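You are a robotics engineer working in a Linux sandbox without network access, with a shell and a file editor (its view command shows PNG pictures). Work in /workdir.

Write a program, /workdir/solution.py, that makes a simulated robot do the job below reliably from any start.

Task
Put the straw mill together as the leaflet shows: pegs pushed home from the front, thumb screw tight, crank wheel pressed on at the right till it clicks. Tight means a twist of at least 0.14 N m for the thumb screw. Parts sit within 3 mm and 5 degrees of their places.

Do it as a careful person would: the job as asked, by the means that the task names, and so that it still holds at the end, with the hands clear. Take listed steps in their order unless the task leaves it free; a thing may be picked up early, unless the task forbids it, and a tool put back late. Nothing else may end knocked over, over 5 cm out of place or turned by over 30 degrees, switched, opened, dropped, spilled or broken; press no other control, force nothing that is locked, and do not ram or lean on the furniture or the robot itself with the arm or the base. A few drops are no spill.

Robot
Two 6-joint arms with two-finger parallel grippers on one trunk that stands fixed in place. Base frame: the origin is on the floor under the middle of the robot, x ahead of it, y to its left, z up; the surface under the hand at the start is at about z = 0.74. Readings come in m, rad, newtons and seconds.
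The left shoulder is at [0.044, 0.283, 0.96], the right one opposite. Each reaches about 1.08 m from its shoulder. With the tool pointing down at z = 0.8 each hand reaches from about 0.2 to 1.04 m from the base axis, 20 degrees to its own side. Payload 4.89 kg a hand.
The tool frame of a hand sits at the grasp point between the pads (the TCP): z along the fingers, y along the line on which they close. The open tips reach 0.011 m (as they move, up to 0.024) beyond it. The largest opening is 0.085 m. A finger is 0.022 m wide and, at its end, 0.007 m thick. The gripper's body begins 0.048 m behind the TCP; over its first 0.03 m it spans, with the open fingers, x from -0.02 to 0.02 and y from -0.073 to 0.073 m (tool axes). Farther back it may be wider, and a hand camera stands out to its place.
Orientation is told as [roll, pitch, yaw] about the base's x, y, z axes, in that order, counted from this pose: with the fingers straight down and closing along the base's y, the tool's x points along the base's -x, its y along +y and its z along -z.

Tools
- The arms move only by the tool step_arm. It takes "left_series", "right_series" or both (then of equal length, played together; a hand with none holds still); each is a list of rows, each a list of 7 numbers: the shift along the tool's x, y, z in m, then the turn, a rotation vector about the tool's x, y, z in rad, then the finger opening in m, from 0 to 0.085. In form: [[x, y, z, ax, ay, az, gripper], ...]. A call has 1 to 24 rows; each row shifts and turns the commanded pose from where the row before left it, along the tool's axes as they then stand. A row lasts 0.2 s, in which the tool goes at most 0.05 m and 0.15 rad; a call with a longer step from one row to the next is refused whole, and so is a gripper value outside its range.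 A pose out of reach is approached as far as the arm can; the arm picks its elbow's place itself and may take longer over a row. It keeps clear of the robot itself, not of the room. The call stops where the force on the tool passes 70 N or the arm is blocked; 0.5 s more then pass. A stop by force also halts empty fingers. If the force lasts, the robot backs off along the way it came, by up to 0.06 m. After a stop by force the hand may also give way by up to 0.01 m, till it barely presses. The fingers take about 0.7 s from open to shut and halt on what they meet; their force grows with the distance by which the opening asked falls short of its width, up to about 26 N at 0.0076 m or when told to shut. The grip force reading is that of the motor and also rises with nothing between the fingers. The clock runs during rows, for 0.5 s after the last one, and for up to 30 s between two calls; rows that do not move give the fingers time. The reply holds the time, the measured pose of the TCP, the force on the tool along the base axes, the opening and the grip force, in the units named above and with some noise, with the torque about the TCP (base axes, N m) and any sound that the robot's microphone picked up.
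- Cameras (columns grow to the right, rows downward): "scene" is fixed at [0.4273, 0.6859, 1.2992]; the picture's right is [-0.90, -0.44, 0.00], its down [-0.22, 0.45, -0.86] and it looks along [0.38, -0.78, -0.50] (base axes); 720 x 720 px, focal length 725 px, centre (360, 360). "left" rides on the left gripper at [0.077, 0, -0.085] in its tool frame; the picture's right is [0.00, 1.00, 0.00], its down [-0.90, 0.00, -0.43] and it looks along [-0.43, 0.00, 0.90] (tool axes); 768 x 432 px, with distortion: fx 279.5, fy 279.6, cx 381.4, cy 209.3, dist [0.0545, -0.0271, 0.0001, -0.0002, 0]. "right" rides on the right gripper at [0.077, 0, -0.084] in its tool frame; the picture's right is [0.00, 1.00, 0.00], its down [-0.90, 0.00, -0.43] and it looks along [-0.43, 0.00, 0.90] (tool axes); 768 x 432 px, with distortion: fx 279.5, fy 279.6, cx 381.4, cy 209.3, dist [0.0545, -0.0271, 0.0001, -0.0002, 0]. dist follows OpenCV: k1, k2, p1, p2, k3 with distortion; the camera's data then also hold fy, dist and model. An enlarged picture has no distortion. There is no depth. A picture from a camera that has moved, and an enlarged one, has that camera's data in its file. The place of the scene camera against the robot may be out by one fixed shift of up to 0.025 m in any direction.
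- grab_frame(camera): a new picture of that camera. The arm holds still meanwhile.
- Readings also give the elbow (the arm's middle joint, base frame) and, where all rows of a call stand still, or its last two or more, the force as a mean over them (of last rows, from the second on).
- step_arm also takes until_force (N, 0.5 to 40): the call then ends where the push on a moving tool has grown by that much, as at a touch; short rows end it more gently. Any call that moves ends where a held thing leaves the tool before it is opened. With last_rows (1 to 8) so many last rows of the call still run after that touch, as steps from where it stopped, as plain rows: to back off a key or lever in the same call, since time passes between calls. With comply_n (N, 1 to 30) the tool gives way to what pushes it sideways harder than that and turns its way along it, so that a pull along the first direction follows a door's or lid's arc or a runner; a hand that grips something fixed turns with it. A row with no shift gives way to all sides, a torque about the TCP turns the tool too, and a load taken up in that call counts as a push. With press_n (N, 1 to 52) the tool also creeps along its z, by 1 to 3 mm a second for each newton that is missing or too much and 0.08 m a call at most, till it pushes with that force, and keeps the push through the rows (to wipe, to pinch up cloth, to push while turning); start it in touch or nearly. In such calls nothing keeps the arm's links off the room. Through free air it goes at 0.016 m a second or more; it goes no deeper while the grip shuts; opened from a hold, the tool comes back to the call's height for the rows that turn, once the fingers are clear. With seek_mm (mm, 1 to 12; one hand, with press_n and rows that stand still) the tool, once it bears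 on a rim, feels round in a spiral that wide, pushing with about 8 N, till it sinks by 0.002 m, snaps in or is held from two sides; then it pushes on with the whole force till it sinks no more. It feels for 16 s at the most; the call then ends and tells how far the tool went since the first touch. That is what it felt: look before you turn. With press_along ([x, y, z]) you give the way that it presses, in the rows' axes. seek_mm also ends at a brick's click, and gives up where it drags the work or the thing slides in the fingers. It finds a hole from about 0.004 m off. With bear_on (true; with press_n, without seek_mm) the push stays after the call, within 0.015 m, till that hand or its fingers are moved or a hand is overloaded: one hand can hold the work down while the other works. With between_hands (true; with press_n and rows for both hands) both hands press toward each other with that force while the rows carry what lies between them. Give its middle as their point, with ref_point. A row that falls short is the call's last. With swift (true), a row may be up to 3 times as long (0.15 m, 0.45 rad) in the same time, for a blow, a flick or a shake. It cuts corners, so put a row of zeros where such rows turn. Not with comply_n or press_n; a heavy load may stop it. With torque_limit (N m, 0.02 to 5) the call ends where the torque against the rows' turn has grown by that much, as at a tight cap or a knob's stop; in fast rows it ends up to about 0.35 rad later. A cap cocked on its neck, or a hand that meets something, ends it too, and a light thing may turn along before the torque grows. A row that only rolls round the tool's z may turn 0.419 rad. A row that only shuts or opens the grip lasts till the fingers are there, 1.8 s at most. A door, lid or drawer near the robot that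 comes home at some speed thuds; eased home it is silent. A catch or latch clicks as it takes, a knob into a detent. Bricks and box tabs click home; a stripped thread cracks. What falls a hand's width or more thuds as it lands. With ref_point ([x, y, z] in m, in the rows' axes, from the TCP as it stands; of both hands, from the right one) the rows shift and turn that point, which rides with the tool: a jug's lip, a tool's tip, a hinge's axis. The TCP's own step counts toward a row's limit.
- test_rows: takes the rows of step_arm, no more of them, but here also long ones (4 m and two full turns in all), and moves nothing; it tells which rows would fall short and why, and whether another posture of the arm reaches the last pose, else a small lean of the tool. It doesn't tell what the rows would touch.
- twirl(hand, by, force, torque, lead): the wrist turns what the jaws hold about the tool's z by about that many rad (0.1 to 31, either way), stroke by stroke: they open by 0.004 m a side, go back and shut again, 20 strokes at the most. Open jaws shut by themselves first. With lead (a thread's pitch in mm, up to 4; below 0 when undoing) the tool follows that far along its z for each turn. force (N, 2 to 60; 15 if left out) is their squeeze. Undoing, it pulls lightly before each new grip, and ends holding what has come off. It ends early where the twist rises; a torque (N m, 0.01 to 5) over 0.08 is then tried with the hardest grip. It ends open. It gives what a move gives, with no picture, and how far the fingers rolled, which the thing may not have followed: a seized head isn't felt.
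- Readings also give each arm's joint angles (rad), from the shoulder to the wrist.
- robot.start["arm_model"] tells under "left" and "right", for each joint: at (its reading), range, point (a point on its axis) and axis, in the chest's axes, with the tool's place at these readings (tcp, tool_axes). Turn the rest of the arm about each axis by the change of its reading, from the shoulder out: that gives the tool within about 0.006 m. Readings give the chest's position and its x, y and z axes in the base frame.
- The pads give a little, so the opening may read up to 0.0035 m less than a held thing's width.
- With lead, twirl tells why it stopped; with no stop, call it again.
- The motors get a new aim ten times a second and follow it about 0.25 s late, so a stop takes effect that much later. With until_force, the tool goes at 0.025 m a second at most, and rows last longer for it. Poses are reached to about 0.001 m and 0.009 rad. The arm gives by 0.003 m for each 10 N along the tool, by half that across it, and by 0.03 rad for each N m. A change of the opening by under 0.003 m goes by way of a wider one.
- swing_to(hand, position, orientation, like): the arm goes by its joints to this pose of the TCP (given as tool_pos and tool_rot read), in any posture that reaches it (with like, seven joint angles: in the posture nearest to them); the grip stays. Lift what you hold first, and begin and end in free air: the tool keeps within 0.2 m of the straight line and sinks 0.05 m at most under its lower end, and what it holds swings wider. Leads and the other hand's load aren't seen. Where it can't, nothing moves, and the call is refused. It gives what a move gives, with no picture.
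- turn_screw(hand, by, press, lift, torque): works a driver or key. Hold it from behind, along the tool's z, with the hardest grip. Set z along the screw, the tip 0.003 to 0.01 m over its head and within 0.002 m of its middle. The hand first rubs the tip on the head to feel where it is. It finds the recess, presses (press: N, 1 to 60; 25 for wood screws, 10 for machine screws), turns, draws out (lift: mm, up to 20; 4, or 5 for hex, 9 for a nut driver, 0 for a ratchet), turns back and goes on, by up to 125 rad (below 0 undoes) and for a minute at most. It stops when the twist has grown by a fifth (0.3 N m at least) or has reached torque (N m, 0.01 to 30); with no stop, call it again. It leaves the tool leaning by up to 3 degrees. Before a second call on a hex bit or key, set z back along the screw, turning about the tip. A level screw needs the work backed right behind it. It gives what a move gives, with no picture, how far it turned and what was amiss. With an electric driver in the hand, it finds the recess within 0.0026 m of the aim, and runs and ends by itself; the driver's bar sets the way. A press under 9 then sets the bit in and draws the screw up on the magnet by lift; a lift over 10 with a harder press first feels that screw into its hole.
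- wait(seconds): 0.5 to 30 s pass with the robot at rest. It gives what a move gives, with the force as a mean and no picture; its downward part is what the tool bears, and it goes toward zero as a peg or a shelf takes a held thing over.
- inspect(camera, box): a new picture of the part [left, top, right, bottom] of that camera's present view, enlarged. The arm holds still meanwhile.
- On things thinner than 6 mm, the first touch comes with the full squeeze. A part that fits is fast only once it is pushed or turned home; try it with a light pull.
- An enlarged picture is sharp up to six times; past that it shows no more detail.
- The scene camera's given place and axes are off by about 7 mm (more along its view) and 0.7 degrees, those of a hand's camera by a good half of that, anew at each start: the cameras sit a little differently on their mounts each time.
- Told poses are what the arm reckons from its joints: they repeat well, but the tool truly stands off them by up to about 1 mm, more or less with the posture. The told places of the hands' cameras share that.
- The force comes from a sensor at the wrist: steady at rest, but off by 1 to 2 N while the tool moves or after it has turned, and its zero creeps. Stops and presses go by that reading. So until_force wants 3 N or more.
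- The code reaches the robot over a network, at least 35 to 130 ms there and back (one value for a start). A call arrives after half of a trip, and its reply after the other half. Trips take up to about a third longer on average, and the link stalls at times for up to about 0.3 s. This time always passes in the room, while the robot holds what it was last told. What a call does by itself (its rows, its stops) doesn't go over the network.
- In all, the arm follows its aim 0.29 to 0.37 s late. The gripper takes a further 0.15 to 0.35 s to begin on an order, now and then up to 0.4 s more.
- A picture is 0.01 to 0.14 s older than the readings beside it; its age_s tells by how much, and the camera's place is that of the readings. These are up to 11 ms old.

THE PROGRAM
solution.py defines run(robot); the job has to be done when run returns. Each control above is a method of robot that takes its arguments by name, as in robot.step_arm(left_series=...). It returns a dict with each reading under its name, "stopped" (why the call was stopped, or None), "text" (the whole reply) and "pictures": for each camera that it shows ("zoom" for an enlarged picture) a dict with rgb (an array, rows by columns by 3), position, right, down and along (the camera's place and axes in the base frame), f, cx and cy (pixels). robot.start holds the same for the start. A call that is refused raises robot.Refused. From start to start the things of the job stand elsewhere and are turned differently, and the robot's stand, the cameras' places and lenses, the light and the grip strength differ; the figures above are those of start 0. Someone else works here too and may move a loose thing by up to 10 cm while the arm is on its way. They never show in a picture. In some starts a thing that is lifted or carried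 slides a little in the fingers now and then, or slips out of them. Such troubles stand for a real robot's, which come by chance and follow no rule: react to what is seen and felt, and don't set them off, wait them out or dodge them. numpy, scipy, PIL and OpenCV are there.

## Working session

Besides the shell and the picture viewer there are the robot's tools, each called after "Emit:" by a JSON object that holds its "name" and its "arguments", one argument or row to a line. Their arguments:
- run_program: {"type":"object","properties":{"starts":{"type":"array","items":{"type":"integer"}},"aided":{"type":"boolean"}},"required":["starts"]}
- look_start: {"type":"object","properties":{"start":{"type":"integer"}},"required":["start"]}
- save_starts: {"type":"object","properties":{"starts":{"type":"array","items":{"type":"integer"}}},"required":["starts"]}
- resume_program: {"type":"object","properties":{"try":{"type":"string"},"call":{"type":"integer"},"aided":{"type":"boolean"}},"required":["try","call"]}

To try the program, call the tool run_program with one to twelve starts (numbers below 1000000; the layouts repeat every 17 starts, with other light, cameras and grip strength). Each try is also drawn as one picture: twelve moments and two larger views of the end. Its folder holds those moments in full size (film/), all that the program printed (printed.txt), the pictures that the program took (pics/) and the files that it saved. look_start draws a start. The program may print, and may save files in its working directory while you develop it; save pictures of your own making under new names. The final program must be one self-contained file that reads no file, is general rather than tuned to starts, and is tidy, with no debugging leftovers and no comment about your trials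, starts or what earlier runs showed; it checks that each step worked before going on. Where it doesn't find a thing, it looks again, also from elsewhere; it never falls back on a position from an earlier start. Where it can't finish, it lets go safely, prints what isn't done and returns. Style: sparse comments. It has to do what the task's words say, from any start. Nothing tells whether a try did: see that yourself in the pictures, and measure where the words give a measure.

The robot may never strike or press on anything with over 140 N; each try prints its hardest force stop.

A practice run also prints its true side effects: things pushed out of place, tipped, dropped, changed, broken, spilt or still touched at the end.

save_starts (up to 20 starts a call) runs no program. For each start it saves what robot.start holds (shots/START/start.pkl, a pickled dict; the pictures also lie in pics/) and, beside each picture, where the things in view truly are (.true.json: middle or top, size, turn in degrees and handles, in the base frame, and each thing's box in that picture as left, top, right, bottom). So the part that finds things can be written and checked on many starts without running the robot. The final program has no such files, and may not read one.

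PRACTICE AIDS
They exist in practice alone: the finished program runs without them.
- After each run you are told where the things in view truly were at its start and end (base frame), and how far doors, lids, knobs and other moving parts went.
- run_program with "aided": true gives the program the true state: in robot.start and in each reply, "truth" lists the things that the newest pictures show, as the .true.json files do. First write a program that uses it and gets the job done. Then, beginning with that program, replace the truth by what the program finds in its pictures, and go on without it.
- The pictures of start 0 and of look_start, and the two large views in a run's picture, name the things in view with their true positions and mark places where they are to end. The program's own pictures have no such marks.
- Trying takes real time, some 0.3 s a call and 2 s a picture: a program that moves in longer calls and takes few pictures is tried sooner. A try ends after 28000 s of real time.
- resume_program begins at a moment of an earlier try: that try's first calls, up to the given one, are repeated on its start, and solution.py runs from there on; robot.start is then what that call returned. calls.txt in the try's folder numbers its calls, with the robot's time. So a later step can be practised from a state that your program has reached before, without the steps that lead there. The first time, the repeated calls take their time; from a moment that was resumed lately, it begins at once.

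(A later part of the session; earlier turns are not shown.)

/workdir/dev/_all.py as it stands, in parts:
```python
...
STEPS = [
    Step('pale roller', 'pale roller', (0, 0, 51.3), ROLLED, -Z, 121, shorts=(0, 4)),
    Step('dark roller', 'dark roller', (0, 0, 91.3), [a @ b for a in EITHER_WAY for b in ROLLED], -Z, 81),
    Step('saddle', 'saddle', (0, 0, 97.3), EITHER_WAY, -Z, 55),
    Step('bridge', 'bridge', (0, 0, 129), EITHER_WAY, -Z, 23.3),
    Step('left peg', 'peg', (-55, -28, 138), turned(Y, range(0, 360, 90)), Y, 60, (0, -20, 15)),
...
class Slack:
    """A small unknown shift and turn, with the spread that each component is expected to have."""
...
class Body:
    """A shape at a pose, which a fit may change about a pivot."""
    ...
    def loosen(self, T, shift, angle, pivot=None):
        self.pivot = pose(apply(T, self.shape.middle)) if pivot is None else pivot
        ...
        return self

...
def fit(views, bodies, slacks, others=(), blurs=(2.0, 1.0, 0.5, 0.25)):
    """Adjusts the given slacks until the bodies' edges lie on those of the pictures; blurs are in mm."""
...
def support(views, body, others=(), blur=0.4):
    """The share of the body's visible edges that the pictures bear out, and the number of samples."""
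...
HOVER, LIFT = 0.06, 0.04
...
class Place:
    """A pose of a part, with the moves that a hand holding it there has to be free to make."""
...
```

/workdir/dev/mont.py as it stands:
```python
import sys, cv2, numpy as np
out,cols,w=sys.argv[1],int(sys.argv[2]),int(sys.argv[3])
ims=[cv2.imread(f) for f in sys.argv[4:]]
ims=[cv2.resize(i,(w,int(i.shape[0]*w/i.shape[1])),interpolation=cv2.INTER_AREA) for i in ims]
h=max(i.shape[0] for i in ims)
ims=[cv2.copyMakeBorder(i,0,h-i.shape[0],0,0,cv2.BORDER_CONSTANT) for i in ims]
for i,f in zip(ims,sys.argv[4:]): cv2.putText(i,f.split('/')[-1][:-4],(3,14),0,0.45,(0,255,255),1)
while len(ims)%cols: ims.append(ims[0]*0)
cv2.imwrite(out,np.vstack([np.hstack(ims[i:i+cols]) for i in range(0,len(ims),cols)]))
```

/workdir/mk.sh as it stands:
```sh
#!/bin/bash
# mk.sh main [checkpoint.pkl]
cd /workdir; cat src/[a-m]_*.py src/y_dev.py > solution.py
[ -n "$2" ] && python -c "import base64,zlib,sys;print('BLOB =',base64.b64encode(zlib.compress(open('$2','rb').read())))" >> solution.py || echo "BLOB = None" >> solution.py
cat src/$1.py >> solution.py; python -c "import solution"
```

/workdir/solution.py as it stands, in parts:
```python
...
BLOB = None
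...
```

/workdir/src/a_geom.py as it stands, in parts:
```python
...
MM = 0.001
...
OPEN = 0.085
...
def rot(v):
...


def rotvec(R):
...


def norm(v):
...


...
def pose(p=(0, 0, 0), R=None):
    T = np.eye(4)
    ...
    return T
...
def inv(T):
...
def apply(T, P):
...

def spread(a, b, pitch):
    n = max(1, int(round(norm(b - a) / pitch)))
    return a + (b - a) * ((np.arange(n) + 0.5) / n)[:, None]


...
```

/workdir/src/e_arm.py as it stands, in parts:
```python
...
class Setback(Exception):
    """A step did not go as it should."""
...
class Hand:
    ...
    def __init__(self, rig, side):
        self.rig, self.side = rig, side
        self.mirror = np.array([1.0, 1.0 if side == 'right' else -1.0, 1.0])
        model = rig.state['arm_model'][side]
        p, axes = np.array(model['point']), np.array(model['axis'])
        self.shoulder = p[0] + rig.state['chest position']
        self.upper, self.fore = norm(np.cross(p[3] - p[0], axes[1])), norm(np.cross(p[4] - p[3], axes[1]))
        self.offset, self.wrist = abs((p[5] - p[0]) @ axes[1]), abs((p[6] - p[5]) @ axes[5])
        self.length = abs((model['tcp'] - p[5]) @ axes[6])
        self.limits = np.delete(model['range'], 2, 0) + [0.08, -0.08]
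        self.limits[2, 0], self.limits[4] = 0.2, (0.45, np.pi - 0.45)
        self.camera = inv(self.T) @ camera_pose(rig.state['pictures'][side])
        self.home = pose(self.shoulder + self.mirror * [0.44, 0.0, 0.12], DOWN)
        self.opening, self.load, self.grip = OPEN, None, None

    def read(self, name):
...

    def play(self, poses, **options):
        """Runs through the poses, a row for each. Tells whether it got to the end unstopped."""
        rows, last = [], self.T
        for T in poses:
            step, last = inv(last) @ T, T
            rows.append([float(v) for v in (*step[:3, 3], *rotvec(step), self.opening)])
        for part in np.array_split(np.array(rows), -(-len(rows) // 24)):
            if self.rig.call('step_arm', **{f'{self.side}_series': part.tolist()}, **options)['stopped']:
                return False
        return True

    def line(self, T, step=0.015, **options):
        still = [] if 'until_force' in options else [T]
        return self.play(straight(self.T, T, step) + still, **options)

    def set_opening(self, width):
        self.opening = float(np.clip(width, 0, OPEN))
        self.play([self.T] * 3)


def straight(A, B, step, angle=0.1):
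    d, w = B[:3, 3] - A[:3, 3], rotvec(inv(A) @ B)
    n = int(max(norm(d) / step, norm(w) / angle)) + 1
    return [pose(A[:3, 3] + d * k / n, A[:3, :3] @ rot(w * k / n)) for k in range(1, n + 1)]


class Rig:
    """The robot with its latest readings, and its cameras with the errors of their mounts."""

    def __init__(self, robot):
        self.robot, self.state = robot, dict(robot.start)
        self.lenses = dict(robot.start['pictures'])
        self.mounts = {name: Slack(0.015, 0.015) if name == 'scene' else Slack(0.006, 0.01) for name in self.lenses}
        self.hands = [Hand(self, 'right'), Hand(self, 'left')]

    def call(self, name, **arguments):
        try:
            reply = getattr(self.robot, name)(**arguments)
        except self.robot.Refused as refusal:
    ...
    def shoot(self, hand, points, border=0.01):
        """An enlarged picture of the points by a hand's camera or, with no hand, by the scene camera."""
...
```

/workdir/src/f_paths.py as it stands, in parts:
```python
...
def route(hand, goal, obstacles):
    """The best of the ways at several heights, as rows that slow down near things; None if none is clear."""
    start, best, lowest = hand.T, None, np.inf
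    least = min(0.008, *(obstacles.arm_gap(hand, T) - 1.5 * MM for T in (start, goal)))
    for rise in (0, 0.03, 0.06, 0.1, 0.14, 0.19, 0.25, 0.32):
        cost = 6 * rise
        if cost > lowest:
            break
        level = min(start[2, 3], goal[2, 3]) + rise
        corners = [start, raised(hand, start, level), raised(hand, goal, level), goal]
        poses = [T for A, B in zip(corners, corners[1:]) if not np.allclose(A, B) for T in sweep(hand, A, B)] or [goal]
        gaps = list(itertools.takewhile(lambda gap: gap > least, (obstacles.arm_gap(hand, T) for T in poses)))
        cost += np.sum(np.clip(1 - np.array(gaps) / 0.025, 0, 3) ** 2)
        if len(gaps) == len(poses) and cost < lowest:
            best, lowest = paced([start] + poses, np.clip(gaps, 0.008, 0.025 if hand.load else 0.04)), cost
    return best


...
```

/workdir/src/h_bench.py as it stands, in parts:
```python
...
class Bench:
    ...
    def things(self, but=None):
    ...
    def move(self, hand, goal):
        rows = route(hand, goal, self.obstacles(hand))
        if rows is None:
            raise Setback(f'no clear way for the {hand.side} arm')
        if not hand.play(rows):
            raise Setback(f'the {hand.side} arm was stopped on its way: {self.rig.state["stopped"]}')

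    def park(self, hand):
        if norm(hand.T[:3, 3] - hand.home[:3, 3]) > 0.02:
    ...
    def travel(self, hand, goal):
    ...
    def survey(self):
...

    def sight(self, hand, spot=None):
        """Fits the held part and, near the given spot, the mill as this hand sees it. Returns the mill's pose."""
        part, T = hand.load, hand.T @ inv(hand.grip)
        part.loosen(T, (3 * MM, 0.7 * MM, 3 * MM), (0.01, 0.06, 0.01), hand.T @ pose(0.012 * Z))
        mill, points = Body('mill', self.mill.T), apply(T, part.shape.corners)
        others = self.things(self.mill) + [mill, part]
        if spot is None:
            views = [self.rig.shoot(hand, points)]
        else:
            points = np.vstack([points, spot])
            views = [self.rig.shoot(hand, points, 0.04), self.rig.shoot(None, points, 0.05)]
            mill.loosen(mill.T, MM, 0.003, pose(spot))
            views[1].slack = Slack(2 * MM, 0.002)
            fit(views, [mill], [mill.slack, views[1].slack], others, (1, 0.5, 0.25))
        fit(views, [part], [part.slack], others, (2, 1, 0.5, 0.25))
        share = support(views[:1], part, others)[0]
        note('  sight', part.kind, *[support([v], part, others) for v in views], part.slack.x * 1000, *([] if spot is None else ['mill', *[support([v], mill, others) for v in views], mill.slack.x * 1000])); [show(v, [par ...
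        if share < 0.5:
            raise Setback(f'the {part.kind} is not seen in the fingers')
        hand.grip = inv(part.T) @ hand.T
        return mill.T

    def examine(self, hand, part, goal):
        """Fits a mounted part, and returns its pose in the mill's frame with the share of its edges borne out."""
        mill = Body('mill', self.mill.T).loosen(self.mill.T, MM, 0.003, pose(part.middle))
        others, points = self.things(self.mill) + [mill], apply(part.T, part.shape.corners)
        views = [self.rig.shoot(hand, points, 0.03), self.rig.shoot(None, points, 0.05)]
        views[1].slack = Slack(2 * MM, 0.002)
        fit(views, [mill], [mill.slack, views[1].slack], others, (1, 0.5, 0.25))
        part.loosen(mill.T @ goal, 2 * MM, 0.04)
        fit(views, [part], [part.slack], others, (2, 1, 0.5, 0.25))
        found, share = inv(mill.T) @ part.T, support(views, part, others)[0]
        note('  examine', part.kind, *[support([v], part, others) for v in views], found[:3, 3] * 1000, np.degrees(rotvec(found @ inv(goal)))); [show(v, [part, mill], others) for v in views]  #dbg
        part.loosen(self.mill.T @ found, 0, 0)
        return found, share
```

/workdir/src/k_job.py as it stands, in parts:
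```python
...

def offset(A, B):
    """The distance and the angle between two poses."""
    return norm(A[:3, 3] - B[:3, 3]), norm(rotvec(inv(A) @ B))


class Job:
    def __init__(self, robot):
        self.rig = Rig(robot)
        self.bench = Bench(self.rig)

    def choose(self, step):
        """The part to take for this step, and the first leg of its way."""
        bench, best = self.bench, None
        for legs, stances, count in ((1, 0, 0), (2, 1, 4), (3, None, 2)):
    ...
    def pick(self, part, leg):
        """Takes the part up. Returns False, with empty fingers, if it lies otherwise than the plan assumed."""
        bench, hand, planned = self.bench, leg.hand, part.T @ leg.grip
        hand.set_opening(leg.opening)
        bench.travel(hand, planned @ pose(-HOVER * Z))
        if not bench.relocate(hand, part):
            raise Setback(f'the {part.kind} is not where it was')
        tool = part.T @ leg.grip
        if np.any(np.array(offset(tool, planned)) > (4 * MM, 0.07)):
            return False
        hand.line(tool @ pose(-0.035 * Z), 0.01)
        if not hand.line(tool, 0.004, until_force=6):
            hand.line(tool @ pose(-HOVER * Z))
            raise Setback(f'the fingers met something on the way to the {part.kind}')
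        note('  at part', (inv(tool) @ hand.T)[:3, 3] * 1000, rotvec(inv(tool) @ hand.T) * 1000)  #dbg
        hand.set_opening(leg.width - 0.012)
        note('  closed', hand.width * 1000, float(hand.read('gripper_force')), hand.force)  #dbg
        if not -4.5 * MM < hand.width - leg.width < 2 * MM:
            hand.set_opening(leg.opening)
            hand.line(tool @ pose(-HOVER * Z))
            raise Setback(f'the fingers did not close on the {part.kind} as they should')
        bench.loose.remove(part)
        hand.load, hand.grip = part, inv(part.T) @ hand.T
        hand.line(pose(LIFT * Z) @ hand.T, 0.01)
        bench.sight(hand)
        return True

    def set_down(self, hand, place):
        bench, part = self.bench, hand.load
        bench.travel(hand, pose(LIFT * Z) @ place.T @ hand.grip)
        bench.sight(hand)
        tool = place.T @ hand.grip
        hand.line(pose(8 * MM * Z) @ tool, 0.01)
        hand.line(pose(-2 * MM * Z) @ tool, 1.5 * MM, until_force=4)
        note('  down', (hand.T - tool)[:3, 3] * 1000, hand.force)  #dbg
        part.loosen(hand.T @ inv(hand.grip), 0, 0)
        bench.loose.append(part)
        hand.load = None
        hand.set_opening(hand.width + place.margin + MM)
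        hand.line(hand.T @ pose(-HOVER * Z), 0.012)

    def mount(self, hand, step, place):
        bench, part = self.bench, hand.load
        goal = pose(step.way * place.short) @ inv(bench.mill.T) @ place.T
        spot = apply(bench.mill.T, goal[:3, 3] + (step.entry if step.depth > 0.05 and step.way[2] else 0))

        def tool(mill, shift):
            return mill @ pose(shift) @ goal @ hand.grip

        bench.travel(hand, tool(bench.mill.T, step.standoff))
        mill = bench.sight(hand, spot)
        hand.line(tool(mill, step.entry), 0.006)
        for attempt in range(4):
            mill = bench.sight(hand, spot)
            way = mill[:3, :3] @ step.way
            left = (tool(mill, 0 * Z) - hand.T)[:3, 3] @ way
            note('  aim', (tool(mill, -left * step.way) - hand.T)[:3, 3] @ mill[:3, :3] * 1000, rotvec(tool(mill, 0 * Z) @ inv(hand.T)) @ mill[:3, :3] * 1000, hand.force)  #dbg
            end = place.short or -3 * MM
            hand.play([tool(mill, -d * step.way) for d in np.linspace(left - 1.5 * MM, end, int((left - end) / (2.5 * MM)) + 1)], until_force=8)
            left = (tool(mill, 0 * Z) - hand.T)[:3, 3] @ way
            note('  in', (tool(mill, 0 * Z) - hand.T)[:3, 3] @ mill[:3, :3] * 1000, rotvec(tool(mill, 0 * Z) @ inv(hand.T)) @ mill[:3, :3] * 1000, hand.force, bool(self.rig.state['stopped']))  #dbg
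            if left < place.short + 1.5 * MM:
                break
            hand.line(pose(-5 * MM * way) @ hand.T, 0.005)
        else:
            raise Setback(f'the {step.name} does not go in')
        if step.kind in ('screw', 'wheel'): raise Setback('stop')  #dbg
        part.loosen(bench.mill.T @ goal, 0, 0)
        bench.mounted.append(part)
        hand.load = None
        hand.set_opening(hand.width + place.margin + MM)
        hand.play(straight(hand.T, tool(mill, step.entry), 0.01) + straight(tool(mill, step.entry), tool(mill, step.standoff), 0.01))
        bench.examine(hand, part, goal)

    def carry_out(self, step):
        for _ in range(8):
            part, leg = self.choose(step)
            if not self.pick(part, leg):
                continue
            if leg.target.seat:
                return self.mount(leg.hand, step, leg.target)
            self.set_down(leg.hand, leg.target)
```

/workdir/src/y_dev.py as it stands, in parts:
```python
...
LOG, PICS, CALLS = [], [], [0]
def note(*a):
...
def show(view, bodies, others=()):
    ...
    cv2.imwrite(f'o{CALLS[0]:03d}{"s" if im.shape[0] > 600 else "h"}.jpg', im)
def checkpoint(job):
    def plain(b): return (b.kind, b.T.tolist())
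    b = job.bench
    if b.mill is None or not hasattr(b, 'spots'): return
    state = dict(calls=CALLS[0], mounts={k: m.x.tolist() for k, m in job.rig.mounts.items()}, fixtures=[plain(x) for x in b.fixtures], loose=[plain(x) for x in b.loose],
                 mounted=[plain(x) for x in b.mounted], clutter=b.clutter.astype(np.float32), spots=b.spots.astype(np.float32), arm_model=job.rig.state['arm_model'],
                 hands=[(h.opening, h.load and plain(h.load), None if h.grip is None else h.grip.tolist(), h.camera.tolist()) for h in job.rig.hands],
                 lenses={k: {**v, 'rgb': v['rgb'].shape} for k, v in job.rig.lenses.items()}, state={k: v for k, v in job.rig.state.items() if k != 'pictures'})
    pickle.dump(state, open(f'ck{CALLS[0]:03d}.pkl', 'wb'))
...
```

```bash
cd /workdir && python - <<'E'
s=open('src/e_arm.py').read()
old=s[s.index("    def play(self, poses"):s.index("def straight(")]
new='''    def play(self, poses, **options):
        """Runs through the poses, a row for each. Tells whether it got to the end unstopped."""
        for batch in np.array_split(np.array(poses), -(-len(poses) // 24)):
            rows, aims = [], [self.aim]
            for T in batch:
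                step = inv(aims[-1]) @ T
                row = np.round([*step[:3, 3], *rotvec(step), self.opening], 4)
                rows.append(row.tolist())
                aims.append(aims[-1] @ pose(row[:3], rot(row[3:6])))
            self.aim = aims[-1]
            if self.rig.call('step_arm', **{f'{self.side}_series': rows}, **options)['stopped']:
                here = self.T
                passed = [T for A, B in zip(aims, aims[1:]) for T in straight(A, B, 0.3 * MM, 0.005)]
                self.aim = min(passed, key=lambda T: np.dot(offset(T, here), (1, 0.1)))
                self.resync(0.0)
                return False
        return True

    def resync(self, share=1.0):
        """Rows count from the commanded pose, which is never told: draws its estimate toward the measured pose."""
        T, A = self.T, self.aim
        if not within(T, A, 2.5 * MM, 0.03):
            share = 1.0
        self.aim = pose(A[:3, 3] + share * (T - A)[:3, 3], A[:3, :3] @ rot(share * rotvec(inv(A) @ T)))

    def line(self, T, step=0.015, **options):
        still = [] if 'until_force' in options else [T]
        return self.play(straight(self.aim, T, step) + still, **options)

    def shift(self, by, step=0.01, **options):
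        return self.line(pose(by) @ self.aim, step, **options)

    def set_opening(self, width):
        self.opening = float(np.clip(width, 0, OPEN))
        self.play([self.aim] * 3)


'''
s=s.replace(old,new).replace("self.opening, self.load, self.grip = OPEN, None, None","self.aim, self.opening, self.load, self.grip = self.T, OPEN, None, None")
open('src/e_arm.py','w').write(s)

s=open('src/a_geom.py').read()
s=s.replace('''def spread(a, b, pitch):''','''def offset(A, B):
    """The distance and the angle between two poses."""
    return norm(A[:3, 3] - B[:3, 3]), np.arccos(np.clip((np.sum(A[:3, :3] * B[:3, :3]) - 1) / 2, -1, 1))


def within(A, B, distance, angle):
    return bool(np.all(np.array(offset(A, B)) < (distance, angle)))


def spread(a, b, pitch):''')
open('src/a_geom.py','w').write(s)

s=open('src/h_bench.py').read()
s=s.replace('''stopped on its way: {self.rig.state["stopped"]}')
''','''stopped on its way: {self.rig.state["stopped"]}')
        hand.resync(0.3)
''')
old=s[s.index("    def sight(self"):s.index("    def examine(")]
new='''    def sight(self, hand, spot=None):
        """Fits the held part and, near the given spot, the mill as this hand sees it. Returns the mill's pose."""
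        part, T = hand.load, hand.T @ inv(hand.grip)
        part.loosen(T, 0, 0)
        mill, points = Body('mill', self.mill.T), apply(T, part.shape.corners)
        others = self.things(self.mill) + [mill, part]
        snapshot(self, 'sight', hand, spot)  #dbg
        if spot is None:
            views = [self.rig.shoot(hand, points)]
            part.loosen(T, 0.4 * MM, 0.003, hand.T @ pose(0.012 * Z))
        else:
            points = np.vstack([points, spot])
            views = [self.rig.shoot(hand, points, 0.04), self.rig.shoot(None, points, 0.05)]
            mill.loosen(mill.T, MM, 0.003, pose(spot))
            views[1].slack = Slack(2 * MM, 0.002)
            fit(views, [mill], [mill.slack, views[1].slack], others, (1, 0.5, 0.25))
            part.loosen(T, (2 * MM, 0.7 * MM, 2 * MM), (0.01, 0.03, 0.01), hand.T @ pose(0.012 * Z))
        fit(views, [part], [part.slack], others, (2, 1, 0.5, 0.25))
        share = support(views[:1], part, others)[0]
        note('  sight', part.kind, *[support([v], part, others) for v in views], part.slack.x * 1000, *([] if spot is None else ['mill', *[support([v], mill, others) for v in views], mill.slack.x * 1000])); [show(v, [part, mill], others) for v in views]  #dbg
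        if share < 0.5:
            raise Setback(f'the {part.kind} is not seen in the fingers')
        hand.grip = inv(part.T) @ hand.T
        return mill.T

'''
s=s.replace(old,new)
s=s.replace('''        others, points = self.things(self.mill) + [mill], apply(part.T, part.shape.corners)
''','''        others, points = self.things(self.mill) + [mill], apply(part.T, part.shape.corners)
        snapshot(self, 'examine', hand, goal)  #dbg
''')
open('src/h_bench.py','w').write(s)

s=open('src/f_paths.py').read()
s=s.replace("start, best, lowest = hand.T, None, np.inf","start, best, lowest = hand.aim, None, np.inf")
open('src/f_paths.py','w').write(s)

s=open('src/k_job.py').read()
s=s.replace(s[s.index("def offset("):s.index("class Job")],"")
s=s.replace("hand.line(pose(LIFT * Z) @ hand.T, 0.01)","hand.shift(LIFT * Z)").replace("hand.line(hand.T @ pose(-HOVER * Z), 0.012)","hand.line(hand.aim @ pose(-HOVER * Z), 0.012)")
old=s[s.index("    def mount("):s.index("    def carry_out(")]
new='''    def mount(self, hand, step, place):
        bench, part = self.bench, hand.load
        goal = pose(step.way * place.short) @ inv(bench.mill.T) @ place.T
        spot = apply(bench.mill.T, goal[:3, 3] + (step.entry if step.depth > 0.05 and step.way[2] else 0))
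        checkpoint(self, mount=(hand.side, step.name, place.T, place.margin, place.short))  #dbg

        def tool(mill, shift):
            return mill @ pose(shift) @ goal @ hand.grip

        bench.travel(hand, tool(bench.mill.T, step.standoff))
        mill = bench.sight(hand, spot)
        hand.line(tool(mill, step.entry), 0.006)
        across = np.roll(step.way, 1), np.roll(step.way, 2)
        for attempt, (u, v) in enumerate([(0, 0), (0, 0), (1, 0), (-1, 0), (0, 1), (0, -1)]):
            mill = bench.sight(hand, spot) @ pose(0.6 * MM * (u * across[0] + v * across[1]))
            way = mill[:3, :3] @ step.way
            left = (tool(mill, 0 * Z) - hand.T)[:3, 3] @ way
            start = tool(mill, -left * step.way)
            hand.line(start)
            for _ in range(3):
                miss = apply(start @ inv(hand.grip), 0 * Z) - apply(hand.T @ inv(hand.grip), 0 * Z)
                miss -= way * (miss @ way)
                note('  aim', miss @ mill[:3, :3] * 1000, rotvec(start @ inv(hand.T)) @ mill[:3, :3] * 1000, hand.force)  #dbg
                if norm(miss) < 0.4 * MM:
                    break
                hand.shift(0.8 * miss)
            end = place.short or -3 * MM
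            hand.shift((left - end) * way, 2.5 * MM, until_force=5 + 2 * attempt)
            left = (tool(mill, 0 * Z) - hand.T)[:3, 3] @ way
            note('  in', (tool(mill, 0 * Z) - hand.T)[:3, 3] @ mill[:3, :3] * 1000, rotvec(tool(mill, 0 * Z) @ inv(hand.T)) @ mill[:3, :3] * 1000, hand.force, bool(self.rig.state['stopped']))  #dbg
            if left < place.short + 1.5 * MM or (step.kind == 'wheel' and left < 0.009) or step.kind == 'screw':
                break
            hand.shift(-5 * MM * way, 0.005)
        else:
            raise Setback(f'the {step.name} does not go in')
        if step.kind in ('peg', 'wheel'):
            for force in (10, 20) + (30, 40) * (step.kind == 'wheel'):
                hand.shift(0.02 * way, MM, until_force=force)
                note('  push', force, (tool(mill, 0 * Z) - hand.T)[:3, 3] @ mill[:3, :3] * 1000, hand.force, self.rig.state['text'].split('chest axes')[1].split('\\n')[1:])
                if 'click' in self.rig.state['text']:
                    break
        if step.kind == 'screw':
            checkpoint(self)
            for k in range(3):
                r = self.rig.call('twirl', hand=hand.side, by=6.28, lead=1.25, torque=0.2)
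                hand.resync()
                note('  twirl', apply(inv(mill), hand.T[:3, 3]) * 1000, hand.force, r['text'].split('chest axes')[1].split('\\n')[1:])
                self.rig.shoot(None, [spot], 0.05), self.rig.shoot(hand, [spot], 0.05)
            raise Setback('stop')
        part.loosen(bench.mill.T @ goal, 0, 0)
        bench.mounted.append(part)
        hand.load = None
        hand.set_opening(hand.width + place.margin + MM)
        hand.play(straight(hand.aim, tool(mill, step.entry), 0.01) + straight(tool(mill, step.entry), tool(mill, step.standoff), 0.01))
        bench.examine(hand, part, goal)

'''
s=s.replace(old,new)
open('src/k_job.py','w').write(s)

s=open('src/y_dev.py').read()
old=s[s.index("def checkpoint(job)"):]
new='''SNAPS = []
def frozen(b):
    def plain(b): return (b.kind, b.T.tolist())
    rig = b.rig
    return dict(calls=CALLS[0], mounts={k: m.x.tolist() for k, m in rig.mounts.items()}, fixtures=[plain(x) for x in b.fixtures], loose=[plain(x) for x in b.loose],
                 mounted=[plain(x) for x in b.mounted], clutter=b.clutter.astype(np.float32), spots=b.spots.astype(np.float32), arm_model=rig.state['arm_model'],
                 hands=[(h.opening, h.load and plain(h.load), None if h.grip is None else h.grip.tolist(), h.camera.tolist(), h.aim.tolist()) for h in rig.hands],
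                 lenses={k: {**v, 'rgb': v['rgb'].shape} for k, v in rig.lenses.items()}, state={k: v for k, v in rig.state.items() if k != 'pictures'})
def snapshot(b, what, hand, arg):
    SNAPS.append((what, hand and hand.side, arg, len(PICS), {**frozen(b), 'clutter': np.zeros((0, 3)), 'spots': np.zeros((0, 4))}))
def checkpoint(job, **extra):
    b = job.bench
    if b.mill is None or not hasattr(b, 'spots'): return
    pickle.dump({**frozen(b), 'extra': extra}, open(f'ck{CALLS[0]:03d}.pkl', 'wb'))
def thaw(robot, s):
    class Proxy:
        start = {**s['state'], 'pictures': {k: {**v, 'rgb': np.zeros(v['rgb'], np.uint8)} for k, v in s['lenses'].items()}}
        def __getattr__(self, k): return getattr(robot, k)
    job = Job(Proxy())
    def body(x): return Body(x[0], np.array(x[1]))
    b = job.bench
    for k, x in s['mounts'].items(): job.rig.mounts[k].x = np.array(x)
    b.fixtures, b.loose, b.mounted = ([body(x) for x in s[k]] for k in ('fixtures', 'loose', 'mounted'))
    b.mill, b.clutter, b.spots = b.fixtures[0], s['clutter'].astype(float), s['spots'].astype(float)
    for h, (o, load, grip, cam, aim) in zip(job.rig.hands, s['hands']):
        h.opening, h.load, h.grip, h.camera, h.aim = o, load and body(load), grip and np.array(grip), np.array(cam), np.array(aim)
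    job.extra = s.get('extra')
    return job
def restore(robot, blob):
    import base64, zlib
    s = pickle.loads(zlib.decompress(base64.b64decode(blob)))
    CALLS[0] = s['calls']
    return thaw(robot, s)
'''
open('src/y_dev.py','w').write(s.replace(old,new))
E
cat > src/probe5.py <<'E'

def run(robot):
    job = restore(robot, BLOB) if BLOB else Job(robot)
    try:
        if not BLOB:
            job.bench.survey()
        elif job.extra.get('mount'):
            side, name, T, margin, short = job.extra['mount']
            job.mount(job.rig.hands[side == 'left'], STEPS[len(job.bench.mounted)], Place(T, None, margin, 0, short))
        for step in STEPS[len(job.bench.mounted):]:
            checkpoint(job)
            job.carry_out(step)
    except Setback as e:
        note('SETBACK', e); print(e)
    finally:
        checkpoint(job)
        pickle.dump((robot.start, PICS, SNAPS), open('survey.pkl', 'wb'))
E
./mk.sh probe5
```

```text
(no output)
```

Emit:
{"name": "run_program", "arguments": {
  "starts": [0,5,3]
}}

```text
start 0: the program ran to its end; ended at 218 s after 99 calls; force stops 0; side effects: none; picture: runs/012_start0/film.png
truly, at the start (base frame, m): long pale roller middle [0.915, 0.178, 0.765], turned 81.0 degrees; short dark roller middle [0.995, 0.167, 0.765], turned 71.0 degrees; brass saddle middle [0.795, 0.348, 0.753], turned 6.0 degrees; beech bridge middle [0.97, -0.178, 0.749], turned -105.0 degrees; locking peg middle [0.748, -0.169, 0.749], turned -120.0 degrees; straw guide middle [0.673, 0.018, 0.75], turned 63.0 degrees; locking peg middle [0.748, -0.262, 0.749], turned -79.0 degrees; straw guide middle [0.708, 0.216, 0.75], turned 54.0 degrees; thumb screw middle [0.854, -0.309, 0.762], turned 88.0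 degrees; crank wheel middle [0.745, -0.356, 0.76], turned 71.0 degrees; screw block middle [0.82, -0.35, 0.752], turned -90.0 degrees
truly, at the end (base frame, m): long pale roller middle [0.84, -0.04, 0.792], turned -180.0 degrees; short dark roller middle [0.84, -0.03, 0.832], turned 0.0 degrees; brass saddle middle [0.808, 0.276, 0.753], turned -14.0 degrees; beech bridge middle [0.97, -0.178, 0.749], turned -105.0 degrees; locking peg middle [0.748, -0.169, 0.749], turned -120.0 degrees; straw guide middle [0.673, 0.018, 0.75], turned 63.0 degrees; locking peg middle [0.748, -0.262, 0.749], turned -79.0 degrees; straw guide middle [0.708, 0.216, 0.75], turned 54.0 degrees; thumb screw middle [0.854, -0.309, 0.762], turned 88.0 degrees; crank wheel middle [0.745, -0.356, 0.76], turned 71.0 degrees; roller rest middle [0.955, 0.177, 0.745], turned -104.0 degrees; straw mill leaflet middle [1.162, -0.04, 0.873], turned -89.0 degrees; beaded caul middle [0.71, -0.605, 0.747], turned -90.0 degrees
the left arm was stopped on its way: stopped in row 16 (left hand): the held thing left the tool; the commanded pose is now the measured one

start 5: the program ran to its end; ended at 258 s after 118 calls; force stops 0; side effects: none; picture: runs/012_start5/film.png
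truly, at the start (base frame, m): long pale roller middle [0.824, 0.121, 0.765], turned 89.0 degrees; short dark roller middle [0.904, 0.12, 0.765], turned 79.0 degrees; brass saddle middle [0.704, 0.134, 0.753], turned 27.0 degrees; beech bridge middle [0.93, -0.424, 0.749], turned 115.0 degrees; locking peg middle [0.835, -0.288, 0.749], turned 52.0 degrees; straw guide middle [1.01, 0.108, 0.75], turned -71.0 degrees; locking peg middle [0.698, -0.339, 0.749], turned -96.0 degrees; straw guide middle [0.682, 0.232, 0.75], turned 129.0 degrees; thumb screw middle [0.817, -0.416, 0.762], turned 45.0 degrees; crank wheel middle [0.712, -0.408, 0.76], turned -118.0 degrees; screw block middle [0.82, -0.448, 0.752], turned -111.0 degrees
truly, at the end (base frame, m): long pale roller middle [0.841, -0.139, 0.792], turned 180.0 degrees; short dark roller middle [0.839, -0.13, 0.831], turned 0.0 degrees; brass saddle middle [0.84, -0.13, 0.85], turned -90.0 degrees; beech bridge middle [0.948, -0.386, 0.749], turned 115.0 degrees; locking peg middle [0.835, -0.288, 0.749], turned 52.0 degrees; straw guide middle [1.01, 0.108, 0.75], turned -71.0 degrees; locking peg middle [0.698, -0.339, 0.749], turned -96.0 degrees; straw guide middle [0.682, 0.232, 0.75], turned 129.0 degrees; thumb screw middle [0.817, -0.416, 0.762], turned 45.0 degrees; crank wheel middle [0.712, -0.408, 0.76], turned -118.0 degrees; screw block middle [0.82, -0.448, 0.752], turned -111.0 degrees; dark pressure bar middle [0.894, -0.705, 0.749], turned -90.0 degrees; beaded caul middle [0.802, -0.705, 0.747], turned -90.0 degrees; straw mill leaflet middle [1.14, -0.172, 0.873], turned -94.0 degrees; beaded caul middle [0.71, -0.705, 0.747], turned -90.0 degrees
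the bridge is not where it was

start 3: the program ran to its end; ended at 316 s after 171 calls; force stops 0; side effects: mill bridge is still touched; picture: runs/012_start3/film.png
truly, at the start (base frame, m): long pale roller middle [0.885, 0.123, 0.765], turned 110.0 degrees; short dark roller middle [0.96, 0.152, 0.765], turned 100.0 degrees; brass saddle middle [0.765, -0.047, 0.753], turned 60.0 degrees; beech bridge middle [1.086, -0.463, 0.749], turned 138.0 degrees; locking peg middle [0.78, -0.281, 0.749], turned 100.0 degrees; straw guide middle [0.723, 0.09, 0.75], turned 179.0 degrees; locking peg middle [0.966, -0.372, 0.749], turned -87.0 degrees; straw guide middle [0.954, 0.288, 0.75], turned 41.0 degrees; thumb screw middle [0.92, -0.301, 0.762], turned 100.0 degrees; crank wheel middle [0.797, -0.42, 0.76], turned -93.0 degrees
truly, at the end (base frame, m): long pale roller middle [0.889, -0.139, 0.792], turned 0.0 degrees; short dark roller middle [0.889, -0.13, 0.832], turned 0.0 degrees; brass saddle middle [0.89, -0.13, 0.85], turned -90.0 degrees; beech bridge middle [0.891, -0.128, 0.896], turned -91.0 degrees; locking peg middle [0.78, -0.281, 0.749], turned 100.0 degrees; straw guide middle [0.723, 0.09, 0.75], turned 179.0 degrees; locking peg middle [0.966, -0.372, 0.749], turned -87.0 degrees; straw guide middle [0.954, 0.288, 0.75], turned 41.0 degrees; thumb screw middle [0.92, -0.301, 0.762], turned 100.0 degrees; crank wheel middle [0.797, -0.42, 0.76], turned -93.0 degrees; straw mill leaflet middle [1.133, -0.003, 0.873], turned -90.0 degrees; screw block middle [0.87, -0.45, 0.752], turned -90.0 degrees; roller rest middle [0.923, 0.142, 0.745], turned -75.0 degrees
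the bridge does not go in
```

```bash
cd /workdir && tail -n +15 runs/012_start3/log.txt; tail -n +15 runs/012_start5/log.txt | grep -v "at part\|closed\|reloc"; tail -n 7 runs/012_start0/log.txt; tail -n 25 runs/012_start0/replies.txt | grep -v "^right\|chest"
```

```text
[44] plan pale roller right 3.75 seat 0.00 [14.  -6.6 14.9]
[48]   relocate pale roller 0.87 286 [-0.5 -0.1  0.5  4.   1.   2.2]
[50]   at part [0.3 0.8 1.1] [-1.9  6.7  0. ]
[51]   closed 40.00 24.20 [-1.   0.1  3.2]
[53]   sight pale roller (0.87 238) [-0.1 -0.2  0.1  0.   1.3  0.6]
[56]   sight pale roller (0.90 240) (0.93 304) [-0.2  0.4 -0.  -0.3  0.1 -2.3] mill (0.97 596) (0.95 426) [-0.3  0.5  0.2  1.  -0.4 -1.3]
[59]   sight pale roller (0.89 240) (0.94 304) [ 0.  -0.   0.1  0.   1.9  0.1] mill (0.98 624) (0.95 465) [-0.4  0.5  0.4  1.7 -0.2 -1.7]
[60]   aim [ 0.1 -0.5  0. ] [ 4.3  3.4 -3.9] [-0.6  0.3 -2.8]
[61]   aim [-0.1  0.5  0. ] [ 4.3  3.4 -3.9] [-0.4  1.  -2.3]
[62]   aim [-0.1  0.5 -0. ] [ 4.3  3.4 -3.9] [ 0.   0.8 -2.4]
[66]   in [ 0.2 -0.6 -0.6] [ 4.3  3.4 -3.9] [-0.1  0.  -2.1] True
[70]   examine pale roller (0.92 225) (0.99 130) [-0.1 -0.1 51.6] [-0.   0.1 -0. ]
[70] plan dark roller left 0.78 seat 0.00 [ 4.   1.7 15.8]
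[74]   relocate dark roller 0.91 255 [ 1.4 -0.9  0.4  0.3  0.1  3.5]
[76]   at part [-0.2 -0.3 -0.3] [-3.1  1.4  0.6]
[77]   closed 40.00 25.00 [-1.4 -0.4  0.8]
[79]   sight dark roller (0.92 204) [-0.1 -1.9 -0.3  1.5  1.2 -4. ]
[82]   sight dark roller (0.88 208) (0.93 255) [-0.5 -0.2  0.6 -0.2  0.4  1.3] mill (0.98 455) (0.96 394) [ 0.9 -0.7  0.6 -0.5 -1.2 -1.2]
[85]   sight dark roller (0.86 210) (0.93 257) [-0.   0.3  0.1 -0.1 -1.7 -1. ] mill (0.98 411) (0.95 432) [ 0.7 -0.8  0.4 -0.3 -0.5 -1.1]
[86]   aim [ 0.4 -0.6  0. ] [-2.9  1.  -2.4] [ 0.5  0.4 -2.4]
[87]   aim [ 0.4 -0.6  0. ] [-2.9  1.  -2.4] [ 0.9  0.2 -2.3]
[88]   aim [-0.4  0.   0. ] [-2.9  1.  -2.4] [ 1.   0.2 -3.7]
[90]   in [ 0.1  0.2 -0.4] [-4.8  1.3 -2.9] [-0.2 -0.3  0.5] True
[94]   examine dark roller (0.99 110) (0.99 138) [-0.1  0.7 91.4] [1.3 0.2 0.2]
[94] plan saddle right 1.93 seat 0.00 [ 9.2  0.  44.4]
[98]   relocate saddle 0.94 256 [-0.2  0.6 -0.2 -1.3  0.3 -4.5]
[100]   at part [0.5 0.7 0.3] [ 0.4  2.2 -4.7]
[101]   closed 12.00 25.00 [ 0.1 -0.2  0.3]
[103]   sight saddle (0.95 149) [-0.1 -0.1 -0.2  1.8 -0.1 -5.3]
[107]   sight saddle (0.84 44) (0.94 293) [ 0.2  0.5 -0.5 -3.7 -0.2  2.4] mill (0.98 164) (0.97 408) [-1.1 -0.1  0.2 -0.7  0.6  0.5]
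[110]   sight saddle (0.88 48) (0.93 295) [ 0.   0.   0.3 -2.2 -1.4 -1.4] mill (0.98 171) (0.96 437) [-1.1 -0.   0.1 -0.9  0.1  0.7]
[111]   aim [-0.3 -0.2 -0. ] [-4.5  1.6 -1.9] [1.2 0.4 0.7]
[113]   in [ 0.2  0.1 -0.6] [-2.5  1.6 -2.2] [-0.3 -0.7 -1.9] True
[117]   examine saddle (0.98 66) (0.96 151) [ 0.5  0.1 97.4] [-0.1  0.1 -0.6]
[117] plan bridge right 3.57 seat 0.00 [28.9  0.  29.1]
[121]   relocate bridge 1.00 225 [-1.7  2.2 -0.1  2.3  2.1 -2. ]
[123]   at part [ 0.  -0.  -0.5] [-1.7 -0.  -0.9]
[124]   closed 31.90 24.60 [ 1.2  0.4 -0.3]
[126]   sight bridge (1.00 170) [-0.3 -0.4  0.2 -0.1 -0.9  0.5]
[130]   sight bridge (1.00 73) (0.91 277) [-0.6  0.2 -0.1  3.7  2.9  5.2] mill (0.99 67) (0.96 443) [-0.8  0.2 -0.3  0.1  0.5  0.7]
[133]   sight bridge (1.00 152) (0.89 277) [ 0.5  0.  -0.8  5.6  1.2  3.4] mill (0.99 274) (0.96 456) [-1.  -0.1  0.1  0.4  1.8 -0.2]
[134]   aim [-0.4  0.1 -0. ] [-1.6  0.1 -0.1] [-1.4  1.8 -0.1]
[135]   aim [-0.4  0.2 -0. ] [-1.6  0.1 -0.1] [-1.6  2.3 -0.1]
[136]   aim [-0.4  0.2 -0. ] [-1.6  0.1 -0.1] [-1.2  2.  -0.4]
[138]   in [  0.2  -0.1 -14.1] [-1.6  0.1 -0.1] [-0.2 -0.6 -0.2] True
[141]   sight bridge (0.73 166) (0.27 247) [-0.3  0.4 -0.8 10.8 18.9 -1.9] mill (0.97 298) (0.93 436) [-0.7  0.  -0.   0.6  1.3 -0. ]
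[142]   aim [-0.5 -0.2 -0. ] [-1.2 -1.5  0. ] [-0.2 -0.9 -0.4]
[143]   aim [ 0.4  0.5 -0. ] [-1.2 -1.5 -1. ] [ 0.6 -0.4 -0.2]
[144]   aim [-0.4 -0.3 -0. ] [-1.2 -1.5  0. ] [ 0.1 -0.2  0.1]
[146]   in [ -0.   -0.3 -10.2] [ -1.9 -12.5   0.6] [-0.5 -0.7  0. ] True
[149]   sight bridge (0.71 156) (0.24 225) [ -0.3   0.1  -0.6  -0.6  19.8 -11.1] mill (0.98 329) (0.92 424) [-0.8  0.1  0.1  0.3  2.2  0. ]
[150]   aim [-0.3  0.2  0. ] [-1.1 -5.2 -2.5] [ 1.7 -0.9 -1.2]
[151]   in [ -0.6  -0.2 -10.3] [ 2.8 -7.2 -2.5] [0.6 0.2 0.3] True
[154]   sight bridge (0.71 171) (0.24 226) [ 0.1  0.1 -0.3 -5.3 23.  -7.4] mill (0.97 337) (0.92 428) [-0.7 -0.1  0.2  0.3  1.8 -0.1]
[155]   aim [ 0.  -0.3 -0. ] [-5.6 -0.   1.4] [ 3.3  0.5 -1.6]
[156]   in [ -0.1  -0.3 -10.7] [-0.  -8.1  0.3] [ 0.9 -0.3  1.4] True
[159]   sight bridge (0.73 147) (0.21 225) [ 0.4  0.1 -1.3 -0.6 -1.9 -2.4] mill (0.94 299) (0.91 430) [-0.9 -0.  -0.   0.6  2.1 -0.3]
[160]   aim [-0.9 -0.8  0. ] [-6.1  2.2 -5.5] [ 4.5 -1.7 -0.3]
[161]   aim [-0.6 -0.6 -0. ] [-7.7  2.2 -5.3] [ 5.9 -2.5 -0.2]
[162]   aim [-0.4 -0.3 -0. ] [-8.5  2.2 -8.7] [ 8.5 -3.3 -0.4]
[164]   in [  0.8  -0.3 -12.2] [-11.   -6.8  -6.9] [ 2.7 -0.7  1. ] True
[167]   sight bridge (0.75 160) (0.27 227) [  1.9  -0.   -3.    3.3 -44.5  -3.6] mill (0.98 330) (0.89 437) [-0.8 -0.1 -0.1  0.4  1.8 -0. ]
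[168]   aim [ 0.2  0.4 -0. ] [ 3.3 -0.7 -0.6] [-0.5 -0.2 -0.7]
[169]   aim [ 0.3  0.2 -0. ] [2.6 1.4 0.1] [-1.1 -0.4 -0.6]
[170]   in [  0.8  -0.  -15.5] [-3.  -6.5 -2.5] [ 0.5 -0.3  1.1] True
[171] SETBACK the bridge does not go in
[44] plan pale roller right 1.35 seat 0.00 [ 2.  -1.7 16.1]
[53]   sight pale roller (0.84 269) [ 0.1  0.2  0.2 -0.3  0.6 -1.8]
[56]   sight pale roller (0.89 270) (0.89 301) [-0.  -0.3 -0.3  0.2  1.  -0.1] mill (0.95 589) (0.97 424) [-0.  -0.3  0.8  0.5 -1.4 -2.1]
[59]   sight pale roller (0.87 270) (0.90 299) [-0.  -0.   0.2  0.1  0.5  0.6] mill (0.92 610) (0.96 477) [ 0.3 -0.3  0.6 -0.1 -0.8 -1.2]
[60]   aim [ 0.3 -0.1 -0. ] [ 0.1  0.9 -0.2] [ 0.   0.9 -2. ]
[63]   in [ 0.   0.3 -0.8] [ 0.1  0.9 -0.2] [-0.4  0.5 -1.6] True
[67]   examine pale roller (0.91 208) (0.99 105) [-0.3  0.6 51.6] [ 3.4  0.  -0.2]
[67] plan dark roller left 0.31 seat 0.00 [-7.   1.7 16.3]
[76]   sight dark roller (0.91 250) [-0.   1.  -0.8 -0.3  0.7  0.8]
[80]   sight dark roller (0.89 249) (0.91 252) [ 2.9 -2.2 -0.1  1.8 -4.1 -0.1] mill (0.94 675) (0.97 413) [-0.1  0.2  0.3 -0.3 -0.2  1.9]
[83]   sight dark roller (0.91 250) (0.89 249) [-0.1  0.2  0.  -0.2 -1.3  1.9] mill (0.95 662) (0.97 456) [-0.2  0.   0.3 -0.6 -0.5  1.1]
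[84]   aim [ 0.3  0.2 -0. ] [-2.5 -4.2  2. ] [-0.2  1.7 -8.9]
[86]   in [-0.1 -0.1 -0.5] [-3.5 -2.2  4. ] [-0.5  0.2  0.8] True
[90]   examine dark roller (0.98 161) (0.99 129) [-0.2 -0.4 91.3] [-2.  -0.1 -0.2]
[90] plan saddle right 1.01 seat 0.00 [ 0.   0.  44.8]
[99]   sight saddle (0.93 164) [-0.   2.2  0.  -0.8  0.8 -3.2]
[102]   sight saddle (0.89 183) (0.89 287) [ 1.  -1.2 -1.  17.8 -0.5  0.3] mill (0.92 667) (0.97 412) [ 0.6 -0.   0.8 -0.2  1.5  0.8]
[105]   sight saddle (0.88 222) (0.89 286) [-0.5  0.3  0.3  7.9  0.5  0.6] mill (0.93 646) (0.97 447) [ 0.3 -0.1  0.8 -0.4 -0.3  1.7]
[106]   aim [ 0.3  1.1 -0. ] [-0.8  3.3  1.9] [ 2.1 -3.5  3.8]
[107]   aim [-0.1 -0.4  0. ] [-0.8  3.3  1.9] [ 2.4 -3.9  3.9]
[108]   aim [ 0.  -0.3  0. ] [-0.8  3.3  1.9] [ 2.7 -4.   3.8]
[110]   in [ 0.1 -0.4  0.1] [1.2 3.3 1.9] [ 0.4 -0.7 -2.1] True
[114]   examine saddle (0.84 208) (0.91 152) [-0.6 -0.5 97.3] [ 0.3 -0.1 -0.2]
[114] plan bridge right 0.15 seat 0.00 [ 0.   0.  25.8]
[118] SETBACK the bridge is not where it was
[90]   examine dark roller (0.94 175) (1.00 118) [ 0.2  0.7 91.4] [-3.4 -0.1 -0.2]
[90] plan saddle left 2.51 seat 0.00 [-3.3  0.  43.3]
[93]   relocate saddle 0.96 245 [-0.2 -1.1 -0.2  0.2  6.  -3.2]
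[95]   at part [-0.3 -0.5  0.1] [-2.4  1.1 -3.6]
[96]   closed 12.00 25.50 [-0.2  0.1  0.2]
[98]   sight saddle (0.98 202) [-0.7  0.5 -0.3  1.9  2.8 -0.8]
[99] SETBACK the left arm was stopped on its way: stopped in row 16 (left hand): the held thing left the tool; the commanded pose is now the measured one

[99] step_arm {'left_series': 23}
clock: 217.7
left_tool_pos: [0.8133, 0.1764, 0.9625]
left_tool_rot: [0.003, -0.271, -0.668]
left_ft_force: [-0.9, -0.1, 0.2]
left_moment: [0.09, -0.08, 0.05]
left_width: 0.0
left_gripper_force: 21.0
left_joint angles: [0.098, 0.634, 0.0, 1.274, 2.14, 1.429, -0.553]
left_elbow: [0.3101, 0.3879, 1.3031]
left joints allow a turn about the tool's z of: [2.443, -3.491]
heard: thud
stopped in row 16 (left hand): the held thing left the tool; the commanded pose is now the measured one
```

```bash
cd /workdir && python dev/mont.py views/a.png 3 640 runs/012_start3/o{133s,141s,167s,133h,141h,167h}.jpg && python -c "
import cv2
i=cv2.imread('views/a.png'); cv2.imwrite('views/a.png',i[:1010])"; grep -A22 "^\[13[789]\]" runs/012_start3/replies.txt | grep "^\[\|right_tool_pos\|right_ft\|right_mom\|heard\|stopped"
```

```text
[137] step_arm {'right_series': 2}
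right_tool_pos: [0.8898, -0.1581, 0.9265]
right_ft_force: [-1.9, 2.2, -1.1]
right_moment: [-0.09, 0.0, -0.39]
[138] step_arm {'right_series': 13, 'until_force': 5}
right_tool_pos: [0.8897, -0.159, 0.9123]
right_ft_force: [-0.2, -0.6, -0.2]
right_moment: [0.05, 0.02, -0.01]
stopped in row 9 (right hand): the force on the tool changed by as much as was asked; the commanded pose now lies on the row's line, as far along as the tool got
[139] step_arm {'right_series': 3}
right_tool_pos: [0.8897, -0.1589, 0.917]
right_ft_force: [-0.3, -0.6, 0.0]
right_moment: [0.0, 0.0, -0.03]
[140] inspect {'camera': 'right', 'box': [34, 22, 761, 432]}
```

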